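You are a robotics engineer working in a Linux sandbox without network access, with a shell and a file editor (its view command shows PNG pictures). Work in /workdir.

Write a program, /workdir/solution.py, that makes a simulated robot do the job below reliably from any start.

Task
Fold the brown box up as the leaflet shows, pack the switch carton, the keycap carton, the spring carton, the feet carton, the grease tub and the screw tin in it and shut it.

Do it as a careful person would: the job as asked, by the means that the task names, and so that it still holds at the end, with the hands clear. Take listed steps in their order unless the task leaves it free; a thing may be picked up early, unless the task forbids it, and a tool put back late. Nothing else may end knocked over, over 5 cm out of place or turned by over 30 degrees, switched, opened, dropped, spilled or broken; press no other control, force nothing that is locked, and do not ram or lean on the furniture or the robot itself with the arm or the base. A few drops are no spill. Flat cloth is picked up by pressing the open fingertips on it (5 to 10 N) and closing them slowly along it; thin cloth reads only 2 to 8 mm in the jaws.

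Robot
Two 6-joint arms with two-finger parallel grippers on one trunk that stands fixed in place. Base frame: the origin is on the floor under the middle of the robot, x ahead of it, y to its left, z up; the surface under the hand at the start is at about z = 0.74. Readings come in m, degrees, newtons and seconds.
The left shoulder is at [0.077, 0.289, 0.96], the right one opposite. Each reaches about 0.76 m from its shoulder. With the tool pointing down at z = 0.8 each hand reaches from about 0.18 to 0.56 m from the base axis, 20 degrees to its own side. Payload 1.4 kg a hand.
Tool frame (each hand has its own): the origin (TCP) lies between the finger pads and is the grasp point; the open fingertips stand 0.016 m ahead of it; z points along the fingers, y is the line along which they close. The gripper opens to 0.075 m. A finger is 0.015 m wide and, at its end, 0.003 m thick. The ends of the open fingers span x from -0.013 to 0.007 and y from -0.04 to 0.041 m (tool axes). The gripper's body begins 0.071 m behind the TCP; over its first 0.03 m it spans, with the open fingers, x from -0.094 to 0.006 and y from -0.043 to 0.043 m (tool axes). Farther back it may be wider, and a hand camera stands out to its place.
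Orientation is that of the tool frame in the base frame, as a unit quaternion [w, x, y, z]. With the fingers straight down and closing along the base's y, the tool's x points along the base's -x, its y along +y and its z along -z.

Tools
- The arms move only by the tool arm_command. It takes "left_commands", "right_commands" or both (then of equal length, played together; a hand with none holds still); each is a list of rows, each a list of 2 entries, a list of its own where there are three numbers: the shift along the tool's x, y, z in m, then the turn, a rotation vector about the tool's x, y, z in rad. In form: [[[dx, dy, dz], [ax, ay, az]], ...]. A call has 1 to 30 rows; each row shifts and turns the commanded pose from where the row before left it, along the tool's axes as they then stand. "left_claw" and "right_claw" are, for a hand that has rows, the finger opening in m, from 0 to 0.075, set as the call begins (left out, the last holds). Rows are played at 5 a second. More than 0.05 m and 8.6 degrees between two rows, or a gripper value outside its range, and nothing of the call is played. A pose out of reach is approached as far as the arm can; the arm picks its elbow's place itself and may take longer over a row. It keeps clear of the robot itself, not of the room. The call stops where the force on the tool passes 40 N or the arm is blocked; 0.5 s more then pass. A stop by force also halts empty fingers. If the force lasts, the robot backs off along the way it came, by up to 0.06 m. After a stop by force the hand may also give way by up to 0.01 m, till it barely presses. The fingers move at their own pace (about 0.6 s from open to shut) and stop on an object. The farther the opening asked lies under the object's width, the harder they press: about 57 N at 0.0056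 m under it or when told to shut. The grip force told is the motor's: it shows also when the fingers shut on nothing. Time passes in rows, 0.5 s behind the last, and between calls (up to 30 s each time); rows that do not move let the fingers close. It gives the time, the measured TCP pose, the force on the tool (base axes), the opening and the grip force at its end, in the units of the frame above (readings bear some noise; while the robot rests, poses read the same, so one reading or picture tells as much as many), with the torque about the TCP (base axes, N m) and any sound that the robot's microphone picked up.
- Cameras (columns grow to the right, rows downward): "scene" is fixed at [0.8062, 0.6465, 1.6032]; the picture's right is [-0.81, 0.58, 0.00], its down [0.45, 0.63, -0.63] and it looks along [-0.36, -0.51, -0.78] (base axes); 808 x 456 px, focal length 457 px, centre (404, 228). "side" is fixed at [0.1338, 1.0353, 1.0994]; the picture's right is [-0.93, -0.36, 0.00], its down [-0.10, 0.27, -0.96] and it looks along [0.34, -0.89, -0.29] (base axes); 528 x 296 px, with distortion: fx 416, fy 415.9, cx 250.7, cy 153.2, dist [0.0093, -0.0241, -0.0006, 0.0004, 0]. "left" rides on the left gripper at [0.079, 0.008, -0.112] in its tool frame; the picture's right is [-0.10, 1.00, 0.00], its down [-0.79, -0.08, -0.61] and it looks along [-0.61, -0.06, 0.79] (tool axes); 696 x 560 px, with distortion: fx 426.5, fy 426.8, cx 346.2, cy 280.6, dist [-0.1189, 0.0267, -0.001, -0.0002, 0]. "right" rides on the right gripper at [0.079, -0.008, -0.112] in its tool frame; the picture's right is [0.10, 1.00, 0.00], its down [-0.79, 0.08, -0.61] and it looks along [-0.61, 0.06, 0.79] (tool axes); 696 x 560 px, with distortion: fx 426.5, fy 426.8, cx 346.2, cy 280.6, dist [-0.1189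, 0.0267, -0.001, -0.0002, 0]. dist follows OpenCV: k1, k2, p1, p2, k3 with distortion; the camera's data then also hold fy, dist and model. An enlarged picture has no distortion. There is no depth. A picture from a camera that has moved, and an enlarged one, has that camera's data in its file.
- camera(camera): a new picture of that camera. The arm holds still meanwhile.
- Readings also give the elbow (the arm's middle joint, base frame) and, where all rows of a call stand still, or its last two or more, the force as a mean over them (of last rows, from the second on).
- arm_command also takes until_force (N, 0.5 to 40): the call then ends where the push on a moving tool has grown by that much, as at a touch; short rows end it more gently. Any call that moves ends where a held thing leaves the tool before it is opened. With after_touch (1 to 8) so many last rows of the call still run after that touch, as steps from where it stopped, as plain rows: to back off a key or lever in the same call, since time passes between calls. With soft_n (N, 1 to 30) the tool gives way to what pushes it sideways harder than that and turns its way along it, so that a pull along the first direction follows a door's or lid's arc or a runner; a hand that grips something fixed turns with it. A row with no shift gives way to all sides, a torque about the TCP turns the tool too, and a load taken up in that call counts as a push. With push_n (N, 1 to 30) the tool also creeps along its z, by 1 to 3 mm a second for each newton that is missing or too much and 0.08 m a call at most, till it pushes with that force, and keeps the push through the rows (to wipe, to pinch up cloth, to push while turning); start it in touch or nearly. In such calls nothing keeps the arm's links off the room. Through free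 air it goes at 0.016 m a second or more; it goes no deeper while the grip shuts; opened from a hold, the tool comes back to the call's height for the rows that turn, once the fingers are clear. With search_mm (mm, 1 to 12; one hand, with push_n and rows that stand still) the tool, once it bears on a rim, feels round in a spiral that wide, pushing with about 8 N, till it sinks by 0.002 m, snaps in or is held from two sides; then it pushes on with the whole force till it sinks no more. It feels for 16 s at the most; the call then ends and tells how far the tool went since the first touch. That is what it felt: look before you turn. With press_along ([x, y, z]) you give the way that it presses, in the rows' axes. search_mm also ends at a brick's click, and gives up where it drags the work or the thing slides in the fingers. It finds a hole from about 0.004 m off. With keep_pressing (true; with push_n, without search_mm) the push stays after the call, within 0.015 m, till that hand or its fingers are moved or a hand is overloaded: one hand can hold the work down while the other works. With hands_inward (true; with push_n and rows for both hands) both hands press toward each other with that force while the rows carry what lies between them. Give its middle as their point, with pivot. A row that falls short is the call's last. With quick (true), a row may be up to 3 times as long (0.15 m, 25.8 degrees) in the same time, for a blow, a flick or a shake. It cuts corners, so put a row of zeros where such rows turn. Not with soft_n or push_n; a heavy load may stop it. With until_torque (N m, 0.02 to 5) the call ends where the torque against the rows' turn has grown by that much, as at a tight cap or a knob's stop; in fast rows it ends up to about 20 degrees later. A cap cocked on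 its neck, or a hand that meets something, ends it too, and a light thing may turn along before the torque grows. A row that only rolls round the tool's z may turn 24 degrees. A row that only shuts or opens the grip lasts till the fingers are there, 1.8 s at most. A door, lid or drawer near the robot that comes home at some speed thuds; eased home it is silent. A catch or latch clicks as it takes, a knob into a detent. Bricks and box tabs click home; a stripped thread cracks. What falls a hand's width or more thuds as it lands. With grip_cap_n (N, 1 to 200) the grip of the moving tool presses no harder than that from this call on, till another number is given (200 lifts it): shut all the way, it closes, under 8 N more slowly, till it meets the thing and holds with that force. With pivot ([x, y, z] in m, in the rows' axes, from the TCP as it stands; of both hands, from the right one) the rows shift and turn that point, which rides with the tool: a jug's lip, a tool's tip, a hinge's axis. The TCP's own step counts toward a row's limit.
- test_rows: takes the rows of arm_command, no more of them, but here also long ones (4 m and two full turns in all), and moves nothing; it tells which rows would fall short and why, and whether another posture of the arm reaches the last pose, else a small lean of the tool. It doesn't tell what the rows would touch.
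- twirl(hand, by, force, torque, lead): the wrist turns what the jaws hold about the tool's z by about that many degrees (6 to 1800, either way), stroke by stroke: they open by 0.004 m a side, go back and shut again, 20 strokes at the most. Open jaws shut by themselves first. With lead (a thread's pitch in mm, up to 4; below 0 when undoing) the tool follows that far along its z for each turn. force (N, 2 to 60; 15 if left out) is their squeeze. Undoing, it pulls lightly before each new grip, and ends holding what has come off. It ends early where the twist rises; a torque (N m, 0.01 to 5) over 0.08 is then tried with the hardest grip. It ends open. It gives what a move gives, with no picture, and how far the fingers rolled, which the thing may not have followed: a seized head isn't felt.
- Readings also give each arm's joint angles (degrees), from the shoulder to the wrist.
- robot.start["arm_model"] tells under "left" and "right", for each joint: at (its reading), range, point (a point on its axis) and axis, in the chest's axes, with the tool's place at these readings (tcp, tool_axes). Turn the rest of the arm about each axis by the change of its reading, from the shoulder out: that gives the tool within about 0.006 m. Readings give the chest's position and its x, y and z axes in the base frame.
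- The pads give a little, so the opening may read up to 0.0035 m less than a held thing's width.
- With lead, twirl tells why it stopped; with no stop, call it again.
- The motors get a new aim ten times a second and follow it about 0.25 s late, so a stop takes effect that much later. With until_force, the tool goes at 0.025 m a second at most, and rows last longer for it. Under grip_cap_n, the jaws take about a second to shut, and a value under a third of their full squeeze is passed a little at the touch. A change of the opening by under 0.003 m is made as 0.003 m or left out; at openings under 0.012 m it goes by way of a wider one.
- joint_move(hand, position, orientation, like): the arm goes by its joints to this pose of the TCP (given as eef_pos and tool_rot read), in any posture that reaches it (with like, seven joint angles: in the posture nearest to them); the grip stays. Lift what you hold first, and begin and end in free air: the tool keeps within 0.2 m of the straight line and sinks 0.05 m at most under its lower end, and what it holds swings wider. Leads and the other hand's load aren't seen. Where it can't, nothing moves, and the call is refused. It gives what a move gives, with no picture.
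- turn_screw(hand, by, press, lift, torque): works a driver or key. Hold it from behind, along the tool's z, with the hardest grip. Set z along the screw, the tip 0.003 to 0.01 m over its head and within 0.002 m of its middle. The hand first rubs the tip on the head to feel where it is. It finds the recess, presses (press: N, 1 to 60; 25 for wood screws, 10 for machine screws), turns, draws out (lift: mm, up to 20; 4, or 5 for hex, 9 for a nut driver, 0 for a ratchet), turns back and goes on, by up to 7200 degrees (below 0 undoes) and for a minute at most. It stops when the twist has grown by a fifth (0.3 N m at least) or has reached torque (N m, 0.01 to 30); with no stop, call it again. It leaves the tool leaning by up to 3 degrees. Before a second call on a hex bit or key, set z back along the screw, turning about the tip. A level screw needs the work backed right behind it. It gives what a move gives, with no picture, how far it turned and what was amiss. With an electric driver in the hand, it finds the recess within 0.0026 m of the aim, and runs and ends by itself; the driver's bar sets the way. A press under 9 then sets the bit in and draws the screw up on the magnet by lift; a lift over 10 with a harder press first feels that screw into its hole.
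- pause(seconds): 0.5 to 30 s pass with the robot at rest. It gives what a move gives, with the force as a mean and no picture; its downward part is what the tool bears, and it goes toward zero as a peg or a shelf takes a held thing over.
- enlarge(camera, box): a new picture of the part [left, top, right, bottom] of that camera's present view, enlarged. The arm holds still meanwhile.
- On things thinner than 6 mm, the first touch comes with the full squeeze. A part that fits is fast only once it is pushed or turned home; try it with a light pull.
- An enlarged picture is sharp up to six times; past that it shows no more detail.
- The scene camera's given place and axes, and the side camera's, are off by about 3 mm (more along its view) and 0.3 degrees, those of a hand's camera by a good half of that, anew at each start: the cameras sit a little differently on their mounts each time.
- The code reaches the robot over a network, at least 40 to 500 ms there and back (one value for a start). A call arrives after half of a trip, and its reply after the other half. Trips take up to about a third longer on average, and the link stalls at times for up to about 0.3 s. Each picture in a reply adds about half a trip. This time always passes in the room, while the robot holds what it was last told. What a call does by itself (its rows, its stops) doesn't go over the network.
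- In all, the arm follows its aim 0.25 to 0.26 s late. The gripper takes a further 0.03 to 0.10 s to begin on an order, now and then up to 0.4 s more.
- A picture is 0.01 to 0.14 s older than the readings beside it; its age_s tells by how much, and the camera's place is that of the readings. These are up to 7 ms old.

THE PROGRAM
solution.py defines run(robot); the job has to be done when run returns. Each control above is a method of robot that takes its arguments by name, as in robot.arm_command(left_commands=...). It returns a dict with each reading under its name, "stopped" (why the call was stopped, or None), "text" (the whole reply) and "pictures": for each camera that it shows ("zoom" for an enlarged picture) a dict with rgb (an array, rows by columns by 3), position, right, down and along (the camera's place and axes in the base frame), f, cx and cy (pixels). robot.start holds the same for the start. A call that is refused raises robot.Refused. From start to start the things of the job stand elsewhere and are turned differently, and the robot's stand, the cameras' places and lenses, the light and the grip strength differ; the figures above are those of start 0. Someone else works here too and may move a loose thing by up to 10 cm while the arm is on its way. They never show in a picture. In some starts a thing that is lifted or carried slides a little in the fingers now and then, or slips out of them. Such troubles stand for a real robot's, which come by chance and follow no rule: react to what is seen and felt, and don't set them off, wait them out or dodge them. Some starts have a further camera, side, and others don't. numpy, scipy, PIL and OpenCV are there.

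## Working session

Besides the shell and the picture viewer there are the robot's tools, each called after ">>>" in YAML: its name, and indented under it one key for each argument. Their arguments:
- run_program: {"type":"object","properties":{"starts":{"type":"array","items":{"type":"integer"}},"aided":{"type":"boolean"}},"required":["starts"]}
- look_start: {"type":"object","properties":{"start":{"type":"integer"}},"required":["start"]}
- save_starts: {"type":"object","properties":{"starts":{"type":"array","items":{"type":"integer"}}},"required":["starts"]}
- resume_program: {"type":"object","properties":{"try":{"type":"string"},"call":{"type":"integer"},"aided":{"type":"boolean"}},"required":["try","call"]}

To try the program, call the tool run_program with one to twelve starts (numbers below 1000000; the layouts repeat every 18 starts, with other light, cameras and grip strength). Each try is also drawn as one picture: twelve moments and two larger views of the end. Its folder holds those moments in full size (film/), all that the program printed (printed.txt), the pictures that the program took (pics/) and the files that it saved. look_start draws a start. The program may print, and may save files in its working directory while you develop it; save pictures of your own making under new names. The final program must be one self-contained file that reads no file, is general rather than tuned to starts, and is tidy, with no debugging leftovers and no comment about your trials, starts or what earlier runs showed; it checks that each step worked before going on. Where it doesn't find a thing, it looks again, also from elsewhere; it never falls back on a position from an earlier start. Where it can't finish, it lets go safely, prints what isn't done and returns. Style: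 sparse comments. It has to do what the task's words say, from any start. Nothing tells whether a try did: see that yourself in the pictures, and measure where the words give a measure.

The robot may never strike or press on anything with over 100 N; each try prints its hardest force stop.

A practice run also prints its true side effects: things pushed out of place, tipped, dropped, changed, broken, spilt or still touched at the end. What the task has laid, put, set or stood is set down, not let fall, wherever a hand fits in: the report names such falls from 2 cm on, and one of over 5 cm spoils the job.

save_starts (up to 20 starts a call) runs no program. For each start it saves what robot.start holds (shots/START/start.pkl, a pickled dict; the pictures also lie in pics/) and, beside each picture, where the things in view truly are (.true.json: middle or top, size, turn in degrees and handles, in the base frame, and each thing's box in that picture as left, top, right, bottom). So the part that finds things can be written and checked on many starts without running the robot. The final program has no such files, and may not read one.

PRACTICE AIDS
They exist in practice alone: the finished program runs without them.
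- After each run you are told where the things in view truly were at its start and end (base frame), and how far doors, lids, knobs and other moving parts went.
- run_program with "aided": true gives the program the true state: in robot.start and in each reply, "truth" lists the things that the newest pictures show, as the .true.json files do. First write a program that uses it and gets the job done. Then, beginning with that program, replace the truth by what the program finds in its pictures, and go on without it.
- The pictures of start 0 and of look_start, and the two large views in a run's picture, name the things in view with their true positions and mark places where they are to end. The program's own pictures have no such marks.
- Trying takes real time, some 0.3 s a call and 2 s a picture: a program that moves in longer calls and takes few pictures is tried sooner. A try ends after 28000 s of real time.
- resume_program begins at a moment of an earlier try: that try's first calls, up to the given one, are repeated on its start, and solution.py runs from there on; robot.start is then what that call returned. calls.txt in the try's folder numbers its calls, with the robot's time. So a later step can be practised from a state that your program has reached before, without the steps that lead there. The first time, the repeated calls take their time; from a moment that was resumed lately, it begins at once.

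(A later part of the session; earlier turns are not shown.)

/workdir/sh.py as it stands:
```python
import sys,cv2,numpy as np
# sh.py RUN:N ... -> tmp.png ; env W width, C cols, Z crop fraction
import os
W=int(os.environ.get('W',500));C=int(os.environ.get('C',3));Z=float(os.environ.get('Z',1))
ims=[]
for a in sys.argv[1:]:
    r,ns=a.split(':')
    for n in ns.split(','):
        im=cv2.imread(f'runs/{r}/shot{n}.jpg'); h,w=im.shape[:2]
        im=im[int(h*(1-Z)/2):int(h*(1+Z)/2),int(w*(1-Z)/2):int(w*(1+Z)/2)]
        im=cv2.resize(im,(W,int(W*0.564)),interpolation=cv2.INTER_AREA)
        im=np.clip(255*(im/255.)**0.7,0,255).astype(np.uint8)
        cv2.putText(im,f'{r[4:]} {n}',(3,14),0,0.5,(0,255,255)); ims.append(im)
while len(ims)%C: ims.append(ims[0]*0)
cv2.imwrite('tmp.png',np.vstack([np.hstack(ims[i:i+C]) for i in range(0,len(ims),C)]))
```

```bash
cd /workdir && sed -n 402,700p fold.py
```

```text
    def roll(self):
        """A finger rolls the inner wall over the ears, with the other finger behind the front wall."""
        rig, arm = self.rig, self.right

        def shape(angle):
            first = self.box
            upright = first.but(front=90, rim=first["rim"] + 14, inner=first["inner"] + 8)
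            marks = [first, upright] + [first.but(front=front, rim=rim, inner=total - front - rim) for total, front, rim in (
                (165, 90, 58), (180, 86, 70), (225, 88, 85), (270, 90, 90)) if total > slope(upright)]
            front, rim = (np.interp(angle, list(map(slope, marks)), [mark[name] for mark in marks]) for name in ("front", "rim"))
            return first.but(front=front, rim=rim, inner=angle - front - rim)

        def hand(angle):
            return [np.interp(angle, (50, 130, 180, 200, 225, 240), values) for values in (
                (42, 30, 22, 18, 7, 0), (27, 27, 29, 30, 35, 39), (0.01, 0.05, 0.05, 0.045, 0.037, 0.031))]

        def tool(way, angle=0.0, back=0.0):
            angle = max(angle, slope(self.box))
            (along, slant, flip), (lean, r, opening), box = way, hand(angle), shape(angle)
            point = polar(r, box["inner"], along) + polar(1.5 + back, box["inner"] - 90)
            R = box.frame[:3, :3] @ rot(EX, lean) @ rot(EY, slant) @ frame(-EZ, flip * EY)
            return at(1000 * apply(crease(box, "inner"), point / 1000), R, TIP + EY * flip * opening / 2)

        angles = np.maximum((0, 115, 165, 200, 240), slope(self.box))
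        options = [(0.1 * abs(way[1]) + 0.05 * abs(way[0]), arm, way, [(tool(way, a), hand(a)[2], shape(a)) for a in angles])
                   for way in itertools.product((0, -15, 15), (0, -10, 10, -20), (1, -1))]
        way = self.choose(options, ("front", "rim", "inner", "near front ear", "far front ear"), "the inner wall")[1]
        self.approach(arm, lambda: (tool(way, back=20) @ pose(-0.02 * EZ), hand(slope(self.box))[2]), front=4, rim=3, inner=4)
        rig.move(arm, tool(way, back=12), tool(way, back=4), step=0.008)
        inward = self.box.frame[:3, 1]
        for angle in np.r_[np.arange(0, 163, 5.5), np.arange(165, 241, 3.75)]:
            if angle > slope(self.box) + 2:
                least, most = (np.interp(angle, (130, 160, 175, 230), values) for values in ((0, 0, -2, -2), (2, 1, 0, 1)))
                arm.contact = TIP + EY * way[2] * arm.opening / 2
                rig.track(arm, tool(way, angle), [(inward, least, most), (EZ, -8 if angle < 222 else -3, 2)], hand(angle)[2], 0.4)
                if angle in (195, 225): state(self, arm); snap(self, f'{angle:.0f}', (0, -70, 30), 0.25)
        state(self, arm)
        if (arm.now - arm.goal)[2, 3] > 0.02:
            raise Trouble("the inner wall doesn't go down")
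        self.box = shape(270)
        arm.contact = TIP
        upright = at(1000 * apply(self.box.frame, (way[0] / 1000, -0.078, 0.018)), arm.goal[:3, :3])
        self.holds[arm] = Grasp("front", 18, way[0], way[1], way[2], 3.5)
        rig.play({arm: [shifted(upright, 0.005 * inward)] + [upright] * 3}, {arm: 0.0}, {arm: 0 * EZ}, grip_cap_n=200)

    def clamp(self):
        """Works the inner wall over the base and holds it lightly, with the hand slanting away from the far end."""
        rig, arm, B, grasp = self.rig, self.right, self.box.frame, self.holds[self.right]

        def tool(slant, inward=0.0, lean=0.0, height=12.0):
            return B @ at((min(grasp.along, 0) - 12, inward - 78, height), rot(EX, lean) @ rot(EY, slant) @ frame(-EZ, grasp.flip * EY))

        options = [(0.5 * slant + lean, arm, (slant, lean), [(tool(slant, 8, lean), 0.028, self.box), (tool(slant), 0.009, self.box)])
                   for slant in (-40, -35, -30) for lean in (-11, -8, -5)]
        slant, lean = self.choose(options, list(WALLED) + ["base", "table"], "the front wall")[1]
        for _ in range(4):
            # Jaws that shut at a tilt lift the inner wall as they right themselves.
            rig.move(arm, tool(slant, 7, 0, 14), tool(slant, 8, lean), degrees=4, claw=0.028, push=-2 * EZ)
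            rig.play({arm: [tool(slant, 4, lean)] + [tool(slant, 0, lean)] * 4}, {arm: 0.0})
            state(self, arm)
            rig.move(arm, tool(slant), degrees=3)
            state(self, arm); fine(self, 'in')
            if arm.opening < 0.0099:
                break
        else:
            raise Trouble("the inner wall doesn't pass over the base")
        rig.grip(arm, 0.0, 6, grip_cap_n=8)
        rig.press(arm, -8 * EZ, 3)
        self.box.update(WALLED, rim=70, inner=110)
        self.look(x=0.012, yaw=4)

    def seat(self):
        """The left hand presses on the wall's top till the tabs click into their slots; the right lets go under that load."""
        rig, arm = self.rig, self.left

        def tool(way, lift=0.0):
            return self.box.frame @ at((way[0], -76, 56 + lift), leaning(*way[1:]))

        ways = itertools.product((86, 76), (0, 10, 20), range(-180, 180, 45), range(-180, 180, 30))
        options = [(0.5 * way[1] + 6 * abs(math.sin(math.radians(way[3]))), arm, way, [(tool(way, lift), 0, self.box) for lift in (0, 35)])
                   for way in ways]
        way = self.choose(options, list(WALLED), "the top of the front wall")[1]
        arm.contact = TIP
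        for _ in range(3):
            self.approach(arm, lambda: (tool(way, 35), 0.0))
            rig.move(arm, tool(way, 9), step=0.008)
            rig.settle(arm)
            rig.move(arm, tool(way), step=0.003)
            self.weight = arm
            for force in (8, 22):
                if arm.miss[2] > -0.012:
                    rig.press(arm, -force * EZ, 5)
            state(self, arm); fine(self, 'top')
            if arm.miss[2] > -0.012:
                break
            self.unweigh()
        else:
            raise Trouble("the left hand slips off the front wall")
        self.release(self.right)
        fine(self, 'let go')
        if rig.clicks < 2:
            rig.press(arm, -30 * EZ, 4)
            state(self, arm); fine(self, 'harder')
        self.unweigh()

    def wall(self):
        """Makes the double front wall."""
        if slope(self.box) < 255:
            self.front()
            self.hold(self.left, "roll")
            self.rig.clicks = 0
            self.roll()
            self.release(self.left)
            self.rest(self.left)
            save(self, 'rolled')  # dev
            self.clamp()
            self.seat()
            self.rest(self.right)
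            self.rest(self.left)
            if self.rig.clicks < 2:
                self.look(self.right, afar=True, front=LOST, rim=4, inner=4)
                if self.box["front"] < 80 or slope(self.box) < 255:
                    raise Trouble("the tabs are not in their slots")
        self.box.update(WALLED)
        self.locked.update(WALLED)
        self.look()

    def back(self):
        """The right hand tips the box by its front wall, so that the left can take the flat lid by its tuck and raise it."""
        left, right = self.left, self.right
        if self.box["back"] + self.box["lid"] > 38:
            return
        self.hold(right, "roll", 2)
        flat = self.box
        self.steer([right], tipped(flat, -16), degrees=2)
        self.look(roll=3, pitch=2, z=0.004, back=3, lid=3, tuck=3)
        flat = flat.but({key: self.box[key] for key in ("x", "y", "yaw")})
        grasps = [(0.1 * abs(slant) + 0.05 * abs(along), Grasp("tuck", 24, along, slant, flip))
                  for along in (0, -25, 25, -50, 50) for slant in (0, 15, -15, 30, -30, 45, -45) for flip in (1, -1)]
        plans = [(90 - to, [flat.but(back=35, lid=8, tuck=6), flat.but(back=to, lid=12, tuck=8), flat.but(back=42, lid=to - 22, tuck=4)])
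                 for to in (88, 82, 76)]
        avoid = right.hull([right.goal, self.holds[right].tool(flat)])
        half, up, bowed = self.pinch(grasps, plans, (10, 17, 24, 31), [left], avoid=avoid)[1]
        self.steer([left, right], half, {right: -10 * EZ, left: half.panels()["back"][:3, :3] @ (0, 1.5, 0.8)})
        self.steer([left], up, {left: up.panels()["back"][:3, :3] @ (0, 2, 0.7)})
        self.pause(14)
        snap(self, 'back up', (0, 100, 50), 0.5); state(self, left); state(self, right)
        self.steer([left], bowed, {left: bowed.panels()["lid"][:3, :3] @ (0, -3, 0.8)})
        self.pause(14)
        self.steer([left], up.but(back=34, lid=27, tuck=2), {left: 0 * EZ})
        self.release(left)
        self.rest(left)
        self.look(left, afar=True, back=8, lid=8, tuck=4)
        if self.box["back"] + self.box["lid"] < 38:
            raise Trouble("the lid won't stay up")

    def wings(self):
        for name in ("near wing", "far wing"):
            if name not in self.locked:
                self.hold(self.right, name)
                top = np.sign(crease(self.box, name)[:3, 1] @ self.box.panels()["lid"][:3, 1])
                grasps = [(0.3 * abs(slant - 75), Grasp(name, 36, 62 * top, -slant * top, top)) for slant in range(65, 101, 5)]
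                self.bend(name, grasps, 86, (160, 155, 150), (0, 15, 30, 38, 45), dict(tuck=-30), also=("lid", "tuck"))
                self.rest(self.left)

    def tuck(self):
        """Bends the tuck only so far that it will still press on the inner wall and keep the lid shut."""
        if self.box["tuck"] > 50:
            return
        self.hold(self.right, "near wing")
        loose = self.box
        grasps = [(0.1 * abs(slant) + 0.05 * abs(along), Grasp("tuck", 24, along, slant, flip))
                  for along in (0, -25, 25) for slant in (0, 15, -15, 30, -30) for flip in (1, -1)]
        plans = [(0.3 * (35 - slope + less), [loose.but(back=slope - 10, lid=10, tuck=114), bent(loose, "lid", -less).but(tuck=66)])
                 for slope in (35, 27, 20, 14) for less in (0, 12, 24)]
        arm, (low, free) = self.pinch(grasps, plans, (0, 10, 20), [self.left])
        self.steer([arm], low, degrees=3)
        snap(self, 'tuck', (0, 150, 50), 0.5); state(self, arm)
        self.pause(14)
        self.steer([arm], free, degrees=4)
        self.release(arm)
        self.rest(arm)
        self.look(arm, afar=True, back=8, lid=8, tuck=8)
        if self.box["tuck"] < 50:
            raise Trouble("the tuck won't stay folded")

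    def unhand(self):
        """The right hand leaves the box where it is to be packed and shut."""
        if self.right in self.holds:
            self.carry(self.right, stationed(self.box, "packing"))
            self.release(self.right)
            self.look(self.right)

    def poke(self, point, lean, way, opening=0.0):
        """The pose in which the front finger touches a point, leaning toward the box's back; way is slant and flip."""
        R = self.box.frame[:3, :3] @ rot(EX, lean) @ rot(EY, way[0]) @ frame(-EZ, way[1] * EY)
        return at(1000 * point, R, TIP - EY * way[1] * opening / 2)

    def prop(self):
        """The right hand plants its shut fingers on the table against the front, so that the box can't slide that way."""
        arm = self.right

        def tool(way, off):
            return self.poke(apply(self.box.frame, np.array([0, -86 - off, off - 1.5]) / 1000), way[2], way)

        options = [(0.1 * abs(way[0]) + 0.3 * abs(way[2] - 50), arm, way, [(tool(way, off), 0, self.box) for off in (35, 2)])
                   for way in itertools.product((0, 15, -15, 30, -30), (1, -1), (40, 50, 58))]
        way = self.choose(options, ("table", "base", "front"), "the foot of the box")[1]
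        arm.contact = TIP
        self.approach(arm, lambda: (tool(way, 35), 0.0))
        self.rig.move(arm, tool(way, 6), tool(way, 0), step=0.008)
        self.rig.press(arm, -9 * EZ, 4)
        self.weight = arm

    def cradle(self, way, box, off=0.0):
        """The pose with one fingertip on the lid and the other, if the hand can lean that far, behind the back wall."""
        upper = face(box, "lid", 67 - 10 * math.cos(math.radians(box["lid"])), off)
        span = (upper - face(box, "back", 43, off)) @ box.frame[:3, :3]
        return self.poke(upper, -min(way[2], math.degrees(math.atan2(span[2], -span[1]))), way, spread(box))

    def lower(self):
        """The left hand rights the back wall, then leads the wings in between the sides."""
        rig, arm, loose = self.rig, self.left, self.box
        corners = [loose] + [loose.but(back=max(back, loose["back"]), lid=max(lid, loose["lid"]))
                             for back, lid in ((68, 48), (90, 32), (90, 32), (90, 68), (90, 68))]
        states = [blend(a, b, (i + 1) / n) for a, b, n in zip(corners, corners[1:], (12, 8, 4, 14, 3)) for i in range(n)]
        options = [(0.2 * abs(way[0]) + 0.5 * abs(way[2] - 66), arm, way,
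                    [(self.cradle(way, loose, 15), spread(loose), loose)]
                    + [(self.cradle(way, box), spread(box), box) for box in states[::4] + [loose.but(back=90, lid=90, tuck=90)]])
                   for way in itertools.product((0, 10, -10, 20, -20, 30, -30), (1, -1), (56, 60, 66))]
        way = self.choose(options, ("lid", "back"), "the lid's back")[1]
        arm.contact = TIP
        self.travel(arm, self.cradle(way, loose, 15), spread(loose))
        rig.move(arm, self.cradle(way, loose), step=0.008)
        for i, box in enumerate(states):
            rig.track(arm, self.cradle(way, box), [(-loose.frame[:3, 1], 0, np.interp(box["lid"], (55, 68), (4, 1))), (EZ, -5, 3)], spread(box))
            if i in (23,): snap(self, f'lower {i}', (0, 50, 60), 0.3); state(self, arm)
        self.box = states[-1]
        return way

    def insert(self, hold):
        """A right fingertip folds the tuck while the left hand lowers it in behind the inner wall."""
        rig, left, right = self.rig, self.left, self.right
        self.unweigh()

        def tool(way, box, off=0.0):
            return self.poke(face(box, "tuck", 27, off), 45, way)

        def course():
            return self.box.but(lid=68, tuck=112), self.box.but(lid=78, tuck=102)

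        options = [(0.1 * abs(way[0]), right, way, [(tool(way, self.box, 25), 0, self.box)] + [(tool(way, box), 0, box) for box in course()])
                   for way in itertools.product((0, 10, -10, 20, -20), (1, -1))]
        way = self.choose(options, ("tuck", "lid", "rim", "inner", "front"), "the tuck")[1]
        self.travel(right, tool(way, self.box, 25), 0.0)
        folded, entered = course()
        inward = self.box.frame[:3, 1]
        rig.move(right, tool(way, self.box, 4), step=0.006)
        for a, b, n in ((self.box, folded, 10), (folded, folded, 3), (folded, entered, 6)):
            for u in np.arange(1, n + 1) / n:
                box = blend(a, b, u)
                rig.track(right, tool(way, box), [(inward, 0, 6), (EZ, -3, 2)], share=0.7)
                rig.track(left, self.cradle(hold, box), [(inward, *[inward @ left.push] * 2), (EZ, -9, 2)])
            if a is b: snap(self, 'tucking', (0, -40, 60), 0.25); state(self, right); state(self, left)
            if inward @ right.miss < -0.011:
                raise Trouble("the tuck doesn't go in")
        self.box = entered
        rig.play({right: [right.goal] * 4}, pushes={right: 0 * EZ, left: left.push * EZ})
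        self.withdraw(right, 0.025)
        for u in np.linspace(0, 1, 8):
            rig.track(left, self.cradle(hold, entered.but(lid=78 + 10 * u)), [(EZ, -10, 2)])
        state(self, left)
        if left.miss[2] > 0.01:
            raise Trouble("the lid doesn't go down")
        self.box = entered.but(lid=90, tuck=90)
        self.pause(15)
        rig.press(left, 0 * EZ, 4)
        self.withdraw(left)

    def shut(self):
        if self.box["back"] + self.box["lid"] > 176:
            return
        self.tuck()
        self.unhand()
        self.bring("packing", 0.03)
        self.prop()
        self.insert(self.lower())
        self.rest(self.left)
        self.rest(self.right)
        self.pause(10)
        self.look(back=3, lid=10, tuck=4)
        if self.box["back"] + self.box["lid"] < 176:
            raise Trouble("the lid doesn't stay shut")
```

```bash
cd /workdir && sed -n 1,236p pack.py
```

```text
# ---------------------------------------------------------------- packing

BERTHS = {"switch carton": (43, 30), "keycap carton": (-56, 28), "spring carton": (-5, 36),
          "feet carton": (-56, -24), "grease tub": (48, -24), "screw tin": (-4, -18)}


def gripping(thing, turn, lean, lift=0.0):
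    """The pose that holds a thing by its sides, turned and leaning that far."""
    low = max(0.003, thing.size[2] - 0.02) + 0.008 * math.sin(math.radians(lean))
    return at(1000 * (thing.middle + EZ * (low + lift - thing.size[2] / 2)), thing.T[:3, :3] @ rot(EZ, turn) @ leaning(lean, 0, 90))


def inside(thing, margin=0.0):
    """Whether a thing, given in the box's frame, keeps clear of where the wings and the tuck go."""
    half = thing.size / 2 if thing.round else np.abs(thing.T[:3, :3]) @ thing.size / 2
    (x, y, _), (dx, dy, _) = thing.middle, half + margin
    return abs(x) + dx < 0.088 and y - dy > -0.06 and y + dy < 0.08


class Job(Folder):
    def note(self, thing):
        own = thing.at(inv(self.box.frame) @ thing.T)
        self.forget(thing.name)
        if inside(own):
            self.packed[thing.name] = own
        else:
            self.loose[thing.name] = thing

    def forget(self, name):
        self.loose.pop(name, None)
        self.packed.pop(name, None)

    def known(self):
        return {name: thing.at(self.box.frame @ thing.T) for name, thing in self.packed.items()} | self.loose

    def stocktake(self):
        """Looks, from one place after another, for the things whose place isn't known."""
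        arm = self.right
        places = [((400, -130, 950), 0, 0), ((380, 30, 930), 10, 45), ((460, -170, 920), 15, 20), None,
                  ((330, -280, 950), 0, -20), ((300, -60, 950), 0, 30), ((480, -30, 930), 25, 35), ((420, 110, 950), 20, 50)]
        for place in places:
            missing = [name for name in SIZES if name not in self.known()]
            if not missing:
                return
            T = self.home(arm) if place is None else at(place[0], leaning(place[1], place[2], place[2] + 90))
            if self.gap(arm, arm.joints(T), OPEN) < 0.01:
                continue
            self.travel(arm, T, OPEN)
            view = self.rig.picture("right") if place else self.rig.picture("scene", np.array([0.46, -0.05, TABLE]), 0.5)
            for name in missing:
                found = [thing for thing in find_things(view, name)
                         if all(np.linalg.norm(thing.middle - other.middle) > 0.024 for other in self.known().values())]
                if name == ROUND[0] and ROUND[1] in missing:
                    found = sorted(found[:2], key=lambda thing: shine(view, thing)) if len(found) > 1 else []
                elif name == ROUND[1] and ROUND[0] not in self.known():
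                    found = []
                if found:
                    self.note(found[0])
            keep(self, view)

    def spot(self, name, near):
        """Finds a thing anew with the hand's camera, near where it was."""
        view = self.rig.picture("right")
        found = sorted(find_things(view, name, near), key=lambda thing: np.linalg.norm(thing.middle - near))
        self.forget(name)
        if found:
            self.note(found[0])
        keep(self, view, name)
        return bool(found)

    def berth(self, thing, turn, lean, owners=BERTHS):
        """A place in the box for a thing held that way, in the box's frame."""
        arm, options, points = self.right, [], next(thing.edges()) * [1, 1, 0]
        for owner, dx, dy in itertools.product(owners, (0, -4, 4, -9, 9), (0, -4, 4, -9, 9)):
            x, y = np.add(BERTHS[owner], (dx, dy)) / 1000
            for yaw in range(0, 360, 30 if thing.round else 90):
                own = thing.at(pose([x, y, (CARD + thing.size[2]) / 2], rot(EZ, yaw - turn)))
                rim = apply(own.T, points)
                if inside(own, 0.006) and all(other.gap(rim) > 0.006 for other in self.packed.values()):
                    placed = own.at(self.box.frame @ own.T)
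                    options.append((1.5 * math.hypot(dx, dy) + 40 * (owner != thing.name), arm, own,
                                    [(gripping(placed, turn, lean, lift), thing.width(turn) + 0.008, self.box) for lift in (0, 0.035, 0.08)]))
        return self.choose(options, ("table", "base", thing.name), f"a place for the {thing.name}")[1]

    def grip_for(self, thing):
        """How to take a thing so that it can also be set into the box: turn, lean, opening."""
        arm = self.right
        for owners, lean, axis in itertools.product(([thing.name], BERTHS), (15, 25, 30, 5, 35, 42), (0,) if thing.round else (0, 90)):
            width = thing.size[1 - axis // 90]
            options = [(300 * (0.024 - more) + 5 * np.linalg.norm(rotvec(arm.goal[:3, :3].T @ gripping(thing, turn, lean)[:3, :3])),
                        arm, (turn, lean, width + more), [(gripping(thing, turn, lean, lift), width + more, self.box) for lift in (0, 0.07)])
                       for turn in range(axis, 360, 15 if thing.round else 180) for more in (0.024, 0.012)]
            try:
                way = self.choose(options, ("table", "board", "base", thing.name), f"the {thing.name}")[1]
                self.berth(thing, *way[:2], owners)
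                return way
            except NoWay:
                continue
        raise NoWay(f"no hand gets at the {thing.name}")

    def take(self, name):
        """Lifts a thing by its sides; gives where it stood and how it is held, or None if it isn't where it was."""
        rig, arm = self.rig, self.right
        arm.contact = TIP
        for _ in range(4):
            thing = self.loose[name]
            turn, lean, opening = self.grip_for(thing)
            self.travel(arm, gripping(thing, turn, lean, 0.07), opening)
            if not self.spot(name, thing.middle) or name in self.packed:
                return None
            seen = self.loose[name]
            turn += min((0,) if seen.round else (0, 180), key=lambda by: -np.trace(gripping(seen, turn + by, lean)[:3, :3].T @ arm.goal[:3, :3]))
            if np.linalg.norm(seen.middle - thing.middle) < 0.012 and (seen.size == thing.size).all() and \
                    np.linalg.norm(rotvec(gripping(seen, turn, lean)[:3, :3].T @ arm.goal[:3, :3])) < 0.25:
                break
        else:
            raise Trouble(f"the {name} isn't seen clearly")
        self.forget(name)
        rig.move(arm, gripping(seen, turn, lean, 0.03), step=0.015)
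        rig.settle(arm, 0.0015)
        rig.move(arm, gripping(seen, turn, lean), step=0.008)
        rig.settle(arm, 0.0015, 2)
        rig.grip(arm, 0.0, 7, grip_cap_n=20)
        state(self, arm)
        if abs(arm.opening - seen.width(turn)) > 0.006:
            raise Trouble(f"the {name} was missed")
        arm.load = apply(inv(gripping(seen, turn, lean)) @ seen.T, block(*np.outer(seen.size, (-0.5, 0, 0.5))))
        rig.move(arm, gripping(seen, turn, lean, 0.012), gripping(seen, turn, lean, 0.06), step=0.01)
        return seen, turn, lean

    def set_down(self, thing, turn, lean):
        rig, arm = self.rig, self.right
        rig.move(arm, gripping(thing, turn, lean, 0.08), gripping(thing, turn, lean, 0.03), step=0.015)
        rig.settle(arm, 0.0015, 2)
        rig.move(arm, gripping(thing, turn, lean, 0.008), gripping(thing, turn, lean, -0.002), step=0.005)
        state(self, arm)
        rig.grip(arm, min(arm.opening + 0.009, OPEN), 3)
        arm.load = arm.load[:0]
        rig.move(arm, gripping(thing, turn, lean, 0.025), step=0.008)
        rig.move(arm, gripping(thing, turn, lean, 0.08), step=0.015)
        rig.grip(arm, OPEN)
        self.spot(thing.name, thing.middle)

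    def stow(self, thing, turn, lean):
        """Sets a lifted thing down in the box or, failing that, back where it stood."""
        arm, place = self.right, thing
        try:
            own = self.berth(thing, turn, lean)
            self.travel(arm, gripping(own.at(self.box.frame @ own.T), turn, lean, 0.08))
            before = self.box
            self.look(arm)
            if apart(before, self.box) > 0.01:
                own = self.berth(thing, turn, lean)
            place = own.at(self.box.frame @ own.T)
        finally:
            if arm.opening > 0.012:
                self.travel(arm, gripping(place, turn, lean, 0.08))
                self.set_down(place, turn, lean)
            arm.load = arm.load[:0]

    def pack(self, name):
        self.unhand()
        for _ in range(4):
            self.bring("packing", 0.025)
            self.stocktake()
            self.stock = BOARD + 0.002
            if name in self.packed:
                return
            if name not in self.loose:
                raise Trouble(f"the {name} is nowhere to be seen")
            held = self.take(name)
            if held:
                self.stow(*held)
        raise Trouble(f"the {name} doesn't get into the box")

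    # ------------------------------------------------------------ the whole job

    def let_go(self):
        """Opens both hands and takes them out of the way; the one that holds the box down lowers it and goes last."""
        rig = self.rig
        if list(self.holds) == [self.right] and "front" not in self.locked:
            # An inner wall that springs back would clamp the fingers, and the box would rise with them.
            with contextlib.suppress(Trouble):
                self.weigh(self.left, [("lid", x, 160) for x in (0, -50, 50)], 9)
        last = self.weight or next(iter(self.holds), self.left)
        arms = (self.other(last), last)
        self.box = self.box.but({name: 90 for name in NAMES[1:] if self.box[name] > 110})
        for arm in arms:
            if arm is last and arm in self.holds and abs(self.box["roll"]) > 5 and not arm.adrift:
                with contextlib.suppress(Trouble):
                    self.steer([arm], self.box.but(z=0, roll=0, pitch=0), degrees=2)
            self.holds.pop(arm, None)
            arm.load = arm.load[:0]
            with contextlib.suppress(Trouble):
                rig.press(arm, 0 * EZ, 4)
                rig.grip(arm, min(arm.opening + 0.02, OPEN), grip_cap_n=200)
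            with contextlib.suppress(Trouble):
                if arm.adrift:
                    rig.swing(arm, arm.now)
                if self.gap(arm, arm.q, arm.claw) < 0.025 or arm.now[2, 3] < TABLE + 0.06:
                    self.withdraw(arm)
        self.box, self.weight = self.box.but(z=0, roll=0, pitch=0), None
        for arm in arms + arms[:1]:
            with contextlib.suppress(Trouble):
                self.rest(arm)

    def work(self):
        ears, lid = [name for name in NAMES if name.endswith("ear")], ["back", "lid", "tuck"]
        steps = [("finding the blank", self.survey, []), ("raising the sides", self.sides, ["near", "far"]),
                 ("folding the ears in", self.ears, ears), ("making the front wall", self.wall, ["near", "front", "rim", "inner"]),
                 ("raising the lid", self.back, lid), ("folding the wings", self.wings, lid + ["near wing", "far wing"]),
                 ("folding the tuck", self.tuck, lid)]
        steps += [(f"packing the {name}", functools.partial(self.pack, name), []) for name in SIZES]
        steps += [("shutting the box", self.shut, lid)]
        for i, (what, step, creases) in enumerate(steps):
            if i < self.first: continue  # dev
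            for attempt in range(5):
                try:
                    if attempt and i:
                        spreads = {name: 4 if name in ("rim", "inner", "lid") else LOST for name in creases if name not in self.locked}
                        self.look(*[self.left, self.right] * bool(spreads), afar=True, **spreads)
                    step()
                    break
                except Trouble as trouble:
                    print(f"Trouble {what}: {trouble}.")
                    log('TROUBLE', what, trouble); snap(self, 'trouble', size=0.5); state(self, self.left); state(self, self.right)
                    if STRICT: raise  # dev
                    self.let_go()
            else:
                print("Not done: " + ", ".join(step[0] for step in steps[i:]) + ".")
                return
            self.first = i + 1; save(self, str(i))  # dev
            if i == self.last: return  # dev
        print("The box is folded, packed and shut.")
```

```bash
cd /workdir && cat lg2.sh && ./lg2.sh 078_start4 'CHECKPOINT 12' 60 230; cat dev.py | head -120
```

```text
#!/bin/bash
# lg2.sh run from-regex lines cols
sed -n "/$2/,\$p" runs/$1/log.txt | sed -E 's/np\.(float|int)64//g; s/ [nf][bf]e=(8[89]|9[01])//g; s/\[\{.*\) ([-0-9.]+ of)/ \1/; s/ +/ /g; s/ tilt 0//; s/ push \[ ?-?0\. -?0\. -?0\. ?\]//' | grep -v -E '^ ?(File|~|\^|experiment|job.work|step\(\)|Traceback)' | cut -c1-${4:-170} | head -${3:-50}
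CHECKPOINT 12 call 703
choose the foot of the box right (0, 1, 40) 4.9 of 15
look 706 0.42/22 0.67/75 [0.6 0.5 0.4] err -0.6 -10.7 -1.6 rim=82/88 inner=98/91
choose the lid's back left (-10, 1, 66) -5.5 of 11
[21] lower 23 | x 0.3790 y 0.1035 yaw -2.9 z 0.741 front=90 inner=91 rim=88 back=79 lid=48
 left tip [ 0.9 67.6 73.4] lag [0.9 0.2 0.2] push [ 0. -2.4 -0.6] F [-0.5 2.5 -0.2] open 68.0 grip 0.1
choose the tuck right (0, 1) -7.5 of 5
[22] tucking | x 0.3800 y 0.1094 yaw -2.2 z 0.741 tuck=90 rim=88 back=86 lid=76 inner=91 front=90
 right tip [ 3.7 -62.8 84.2] lag [ 3.7 -0.7 0.9] push [ 0. 3.3 -0.4] F [-0.6 -6.2 1.8] open 0.0 grip 0.1
 left tip [ 2.2 55.9 60.9] lag [2.2 3.2 0. ] push [-0. -2.3 -3.3] F [-1.1 3.2 1.2] open 68.0 grip 0.5
 left tip [ 2.4 55.7 67.2] lag [ 2.4 7.5 17.2] push [ 0. 0. -10.] F [-2.3 8.2 22.9] open 67.7 grip 0.0
TROUBLE shutting the box the lid doesn't go down
[23] trouble | x 0.3807 y 0.1092 yaw -2.3 z 0.741 tuck=96 rim=88 lid=73 back=90 front=89 inner=91
 left tip [ 2.4 55.7 67.2] lag [ 2.4 7.5 17.2] push [ 0. 0. -10.] F [-2.3 8.2 22.9] open 67.7 grip 0.0
 right tip [ 1.5 -88.9 73.5] lag [ 1.5 -1.4 -2. ] F [ 0.7 -0.1 -0.8] open 0.2 grip 0.1
choose a place to look from left [[-0.2531 0.8884 0.383 0.27 ]
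 [ 0. 9.1 of 288
choose a place to look from right [[-0.5987 -0.7915 0.1228 0.3 ]
 [-0. -8.5 of 369
look 825 0.81/136 0.53/68 0.46/150 [-0.7 -0.6 2.2] err 0.8 -7.8 -1.1 rim=82/88 inner=98/91 back=52/? lid=45/46 tuck=64/65
TROUBLE shutting the box no hand gets at the foot of the box
[24] trouble | x 0.3789 y 0.0946 yaw -2.3 z 0.741 near wing=89 tuck=65 lid=46 rim=88 front=90 inner=91
 left tip [-120.9 321.9 256.5] lag [2.8 1.2 1. ] F [-0.4 0.4 -0.1] open 74.8 grip 0.1
 right tip [ -57.4 -299.5 248. ] lag [ 2.4 -0.6 -1.1] F [1.3 0.2 0.7] open 20.2 grip 0.1
choose a place to look from left [[-0.5417 0.6428 0.5417 0.27 ]
 [ 0. 7.9 of 289
choose a place to look from right [[-0.1228 -0.9848 0.1228 0.3 ]
 [-0. -1.8 of 369
look 839 0.83/135 0.46/130 0.44/196 [-0.1 -0.3 0.9] err 0.7 -7.5 -1.1 rim=82/88 inner=98/91 back=52/? lid=45/46 tuck=64/65
TROUBLE shutting the box no hand gets at the foot of the box
[25] trouble | x 0.3789 y 0.0946 yaw -2.3 z 0.741 near wing=89 tuck=65 lid=46 rim=88 front=90 inner=91
 left tip [-115.5 319.2 256. ] lag [ 4.1 -0.6 -0.2] F [ 0.4 0.6 -0.7] open 74.8 grip 0.0
 right tip [ -60.2 -300.7 246.2] lag [-0.3 -0.7 -1.4] F [0.1 0.1 1.1] open 40.1 grip 0.0
choose a place to look from left [[-0.5417 0.6428 0.5417 0.27 ]
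 [ 0. 8.3 of 288
choose a place to look from right [[-0.1228 -0.9848 0.1228 0.3 ]
 [-0. -1.8 of 370
look 852 0.82/138 0.50/130 0.49/194 [ 0. -0.2 0.6] err 0.7 -7.6 -1.2 rim=82/88 inner=98/91 back=52/? lid=45/46 tuck=64/65
TROUBLE shutting the box no hand gets at the foot of the box
[26] trouble | x 0.3789 y 0.0946 yaw -2.3 z 0.741 near wing=89 tuck=65 lid=46 rim=88 front=90 inner=91
 left tip [-116.7 320.8 257.4] lag [3.8 1.4 0.1] F [-0.8 0.8 0.9] open 74.8 grip 0.2
 right tip [ -59.4 -300.9 245.3] lag [-0. -0.3 -2.4] F [ 0.2 -0.1 -0.4] open 60.2 grip 0.0
choose a place to look from left [[-0.5417 0.6428 0.5417 0.27 ]
 [ 0. 8.4 of 288
choose a place to look from right [[-0.1228 -0.9848 0.1228 0.3 ]
 [-0. -1.8 of 370
look 865 0.80/138 0.43/130 0.43/198 [-0.3 -0.5 0.7] err 0.7 -7.6 -1.2 rim=82/88 inner=98/91 back=52/? lid=45/46 tuck=65/65
TROUBLE shutting the box no hand gets at the foot of the box
[27] trouble | x 0.3789 y 0.0946 yaw -2.3 z 0.741 near wing=89 tuck=65 lid=46 rim=88 front=90 inner=91
 left tip [-116.8 321.1 257.8] lag [4. 2.1 0.2] F [ 0.5 1.4 -0.2] open 74.8 grip 0.0
 right tip [ -58. -299.8 246.1] lag [ 2.1 0.1 -0.8] F [0.5 0.2 1.3] open 75.0 grip 0.1
[28] end | x 0.3788 y 0.0946 yaw -2.3 z 0.741 rim=88 front=90 inner=91 near=89 tuck=65


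import pickle, os
LOG = open('log.txt', 'w')
def log(*a):
    print(*[x.round(2) if isinstance(x, np.ndarray) else round(x, 4) if isinstance(x, float) else x for x in a], file=LOG, flush=True)
_call = Rig.call
def _counted(self, control, **k):
    self.calls = getattr(self, 'calls', 0) + 1
    r = _call(self, control, **k)
    if 'truth' in r: self.truth = r['truth']
    if r.get('text'):
        for l in r['text'].split('\n'):
            if not l.startswith(('left_', 'right_', 'chest', 'clock', 'left joints', 'right joints', 'taken', 'stops so far')) and 'times; it has' not in l: log('   TEXT', self.calls, l)
    return r
Rig.call = _counted
def _plain(o):
    if isinstance(o, Box): return ('Box', dict(o))
    if isinstance(o, View): return ('View', {k: v for k, v in o.__dict__.items() if k not in ('light',)})
    if isinstance(o, Arm): return ('Arm', o.name)
    if isinstance(o, Grasp): return ('Grasp', (o.name, o.r, o.along, o.slant, o.flip, o.inset))
    if isinstance(o, dict) and o and all(isinstance(t, Thing) for t in o.values()): return ('Things', {k: (t.name, t.T, t.size) for k, t in o.items()})
    if isinstance(o, dict) and o and all(isinstance(t, Grasp) for t in o.values()): return ('Holds', {k.name: _plain(t)[1] for k, t in o.items()})
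    return ('raw', o)
def save(job, name):
    d = dict(calls=job.rig.calls, start=job.start0,
             arms={n: {k: v for k, v in a.__dict__.items() if k != 'chain'} for n, a in job.rig.arms.items()},
             fixed={n: v.T for n, v in job.rig.fixed.items()},
             job={k: _plain(v) for k, v in job.__dict__.items() if k not in ('rig', 'left', 'right', 'start0')})
    pickle.dump(d, open(f'ck_{name}.pkl', 'wb')); log('CHECKPOINT', name, 'call', job.rig.calls)
def begin(robot):
    if not RESUME:
        job = Job(robot); job.start0 = {k: v for k, v in robot.start.items()}; job.rig.calls = 0
        return job
    d = pickle.load(open(f'/workdir/runs/{RESUME[0]}/ck_{RESUME[1]}.pkl', 'rb'))
    class Fake:
        start = d['start']
    job = Job(Fake); job.rig.robot = robot; job.start0 = d['start']; job.rig.calls = d['calls']
    for n, a in job.rig.arms.items(): a.__dict__.update(d['arms'][n])
    for n, T in d['fixed'].items(): job.rig.fixed[n].T = T
    for k, (kind, v) in d['job'].items(): setattr(job, k, Box(v) if kind == 'Box' else job.rig.arms[v] if kind == 'Arm' else Grasp(*v) if kind == 'Grasp' else {n: Thing(*t) for n, t in v.items()} if kind == 'Things' else {job.rig.arms[n]: Grasp(*t) for n, t in v.items()} if kind == 'Holds' else v)
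    return job
SHOTS = []
def snap(job, label, around=(0, 0, 30), size=0.25, cams=('scene',), truth=True):
    for c in cams:
        v = job.rig.picture(c, apply(job.box.frame, np.array(around) / 1000), size) if c not in OTHER else job.rig.picture(c)
        SHOTS.append((label, v.rgb))
    msg = ''
    if truth and getattr(job.rig, 'truth', None):
        try:
            tb = true_box(job.rig.truth); b = [t for t in job.rig.truth if t['name'] == 'brown box'][0]
            msg = f"x {tb['x']:.4f} y {tb['y']:.4f} yaw {tb['yaw']:.1f} z {b['centre'][2]} tilt {b.get('tilt')} " + ' '.join(f'{k}={tb[k]:.0f}' for k in tb.known if abs(tb[k]) > 0.5)
            job.tb = tb
        except Exception as e: msg = repr(e)
    log(f'[{len(SHOTS) - 1}]', label, '|', short(msg))
def short(m):
    for a in ('near', 'far'):
        for b in ('front', 'back'): m = m.replace(f'{a} {b} ear', a[0] + b[0] + 'e')
    return m
def state(job, arm):
    Bi = inv(job.box.frame)
    log('    ', arm.name, 'tip', (1000 * apply(Bi @ arm.now, arm.contact)).round(1), 'lag', (1000 * Bi[:3, :3] @ (apply(arm.now, arm.contact) - apply(arm.goal, arm.contact))).round(1), 'push', (Bi[:3, :3] @ arm.push).round(1), 'F', (Bi[:3, :3] @ arm.force).round(1), 'open', round(1000 * arm.opening, 1), 'grip', (job.rig.reply or {}).get(arm.name + '_grasp_force'))
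def finish(cols=3, width=540):
    if SHOTS:
        ims = [cv2.resize(s[1], None, fx=width / s[1].shape[1], fy=width / s[1].shape[1], interpolation=cv2.INTER_AREA) if s[1].shape[1] / s[1].shape[0] > 1.5 else cv2.resize(s[1][:440], (int(width * 0.564 * 696 / 440), int(width * 0.564)), interpolation=cv2.INTER_AREA) for s in SHOTS]
        for k in range(0, len(ims), 12):
            tile(ims[k:k + 12], f'sheet{k // 12}.png', cols, 1.0, [f'{i} {s[0]}' for i, s in enumerate(SHOTS)][k:k + 12])
        for i, s in enumerate(SHOTS): Image.fromarray(s[1]).save(f'shot{i}.jpg', quality=90)
def run(robot):
    import traceback
    job = begin(robot)
    try:
        experiment(job)
    except Exception:
        log(traceback.format_exc()[-900:]); print('FAILED')
    finally:
        finish()
def check(job, views, report, free, arm):
    msg = ''
    if getattr(job.rig, 'truth', None):
        try:
            tb = true_box(job.rig.truth); b = job.box
            msg = f"err {1000*(b['x']-tb['x']):.1f} {1000*(b['y']-tb['y']):.1f} {b['yaw']-tb['yaw']:.1f} " + ' '.join(f"{k}={b[k]:.0f}/{tb[k]:.0f}" if k in tb.known else f"{k}={b[k]:.0f}/?" for k in NAMES[1:] if k in free or (k in tb.known and abs(b[k] - tb[k]) > 4))
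        except Exception as e: msg = repr(e)
    else: msg = ' '.join(f"{k}={job.box[k]:.3g}" for k in free)
    fx = (1000 * (apply(arm.fix, arm.now[:3, 3]) - arm.now[:3, 3])).round(1) if arm else ''
    log('look', job.rig.calls, ' '.join(f'{share(r):.2f}/{int(r[1].sum())}' for r in report), fx, short(msg))
    if KEEPVIEWS:
        pickle.dump(dict(views=[dict(rgb=cv2.imencode('.jpg', v.rgb, [1, 95])[1], T=v.T, f=v.f, centre=v.centre, dist=v.dist, hidden=cv2.imencode('.png', v.hidden)[1]) for v in views], box=dict(job.box), free=free, truth=getattr(job.rig, 'truth', None)), open(f'look{job.rig.calls}.pkl', 'wb'))
KEEPVIEWS = True
def tilt(job, arm, name):
    T = inv(crease(job.box, name)) @ arm.now; w = arm.opening / 2
    tips = sorted([1000 * apply(T, TIP + [0, s * w, 0]) for s in (1, -1)], key=lambda p: p[0])
    log('      in', tips[0][[0, 2]].round(1), 'out', tips[1][[0, 2]].round(1), 'open', round(2000 * w, 1), 'grip', job.rig.reply[arm.name + '_grasp_force'], 'F', arm.force)

def keep(job, view, name=None):
    tr = {t['name']: t for t in getattr(job.rig, 'truth', None) or []}
    msg = ''
    for k, t in job.known().items():
        if name in (None, k):
            e = (1000 * (t.middle - tr[k]['centre'])).round(0).astype(int).tolist() if k in tr else '?'
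            msg += f" {k[:3]} {'P' if k in job.packed else 'L'} {t.score:.2f} {e}" + (f" {(math.degrees(math.atan2(t.T[1, 0], t.T[0, 0])) - tr[k]['yaw'] + 90) % 180 - 90:.0f}" if k in tr and not t.round else '')
    log('things', job.rig.calls, name or '', msg)
    v = view
    pickle.dump(dict(views=[dict(rgb=cv2.imencode('.jpg', v.rgb, [1, 95])[1], T=v.T, f=v.f, centre=v.centre, dist=v.dist, hidden=cv2.imencode('.png', v.hidden)[1])], box=dict(job.box), name=name, truth=getattr(job.rig, 'truth', None)), open(f'things{job.rig.calls}.pkl', 'wb'))

Job.first, Job.last, STRICT = 0, 99, False
def fine(job, label):
    snap(job, label, (0, -72, 30), 0.28)
    t = {t['name'][10:]: t['now'] for t in getattr(job.rig, 'truth', None) or [] if 'now' in t}
    try: f, r, i = t['front wall'], t['wall top'], t['inner wall']
    except KeyError: return
    a = np.radians(np.cumsum([f, r, i])); L = np.array([53, 7, 54])
    log(f'      f {f} r {r} i {i}  tab y {-81.5 - L @ np.cos(a):.2f} z {L @ np.sin(a):.2f} open {1000 * job.right.opening:.1f} grip', job.rig.reply['right_grasp_force'], 'clicks', job.rig.clicks)
```

```bash
cd /workdir && ./lg2.sh 078_start6 'CHECKPOINT 12' 16 230; ./lg2.sh 078_start7 'CHECKPOINT 12' 16 230; Z=0.8 python3 sh.py 078_start4:21,22,23 078_start6:21,22
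```

```text
CHECKPOINT 12 call 771
choose the foot of the box right (0, 1, 40) 5.8 of 15
look 775 0.67/103 0.46/77 [ 0.5 -0. 0.6] err -12.0 -4.2 0.1 rim=82/86 inner=98/93
choose the lid's back left (-10, 1, 66) -5.5 of 13
[27] lower 23 | x 0.3920 y 0.1031 yaw -4.1 z 0.742 front=90 inner=93 rim=86 back=84 lid=41
 left tip [ 2.5 67.3 73. ] lag [ 2.5 -0. -0.2] push [-0. -0.9 2. ] F [ 0. 2.2 -0.8] open 68.2 grip 0.7
choose the tuck right (0, 1) -7.5 of 5
[28] tucking | x 0.3929 y 0.1029 yaw -4.1 z 0.741 tuck=103 rim=86 back=86 lid=74 inner=93 front=90
 right tip [ 1.7 -62.9 82.2] lag [ 1.7 -0.8 -1.2] push [0. 4.1 0. ] F [ 0. -4.7 0.3] open 0.0 grip 0.1
 left tip [ 4.6 51.8 61. ] lag [ 4.6 -0.9 0.2] push [ 0. -2.8 -1.2] F [0.4 4.2 1.9] open 68.2 grip 0.9
 left tip [ 3.4 49.1 49.7] lag [ 3.4 0.8 -0.4] push [ 0. 0. -0.3] F [-1.1 1.5 1.5] open 67.9 grip 0.1
look 884 0.66/51 err -13.7 2.6 0.1 rim=82/86 inner=98/93 back=89/? lid=90/92 tuck=90/88
CHECKPOINT 13 call 884
[29] end | x 0.3931 y 0.1039 yaw -4.4 z 0.741 rim=86 front=90 inner=93 tuck=88 lid=92
CHECKPOINT 12 call 767
choose the foot of the box right (0, 1, 40) 5.8 of 17
look 770 0.63/183 0.66/78 [ 1.3 -0.2 0.7] err -15.2 1.1 0.5 rim=82/88 inner=98/91
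choose the lid's back left (-10, 1, 66) 0.6 of 13
[26] lower 23 | x 0.3963 y 0.0951 yaw -4.6 z 0.742 front=90 inner=91 rim=88 back=84 lid=41
 left tip [-0.8 66.6 73.3] lag [-0.8 -0.8 0.1] push [-0. -1.7 0.5] F [ 1.2 3.2 -1. ] open 68.0 grip 1.2
choose the tuck right (0, 1) -7.5 of 5
[27] tucking | x 0.3970 y 0.0969 yaw -4.4 z 0.741 tuck=104 rim=88 back=86 lid=75 inner=91 front=90
 right tip [ 1.5 -62.9 83. ] lag [ 1.5 -0.9 -0.4] push [-0. 3.9 0.4] F [-1.9 -6.1 1. ] open 0.0 grip 0.2
 left tip [-0.3 52.4 61.1] lag [-0.3 -0.3 0.3] push [-0. -2.7 -0.6] F [-0. 3.8 0.3] open 68.0 grip 0.7
 left tip [-2. 50.8 49.1] lag [-2. 2.5 -0.9] push [ 0. 0. -2.3] F [-1.1 2.1 2.9] open 68.0 grip 0.1
look 881 0.55/55 err -11.3 3.2 1.7 rim=82/88 inner=98/91 back=89/? lid=91/93 tuck=90/87
CHECKPOINT 13 call 881
[28] end | x 0.3971 y 0.0984 yaw -4.4 z 0.741 rim=88 front=90 inner=91 tuck=87 lid=93
```

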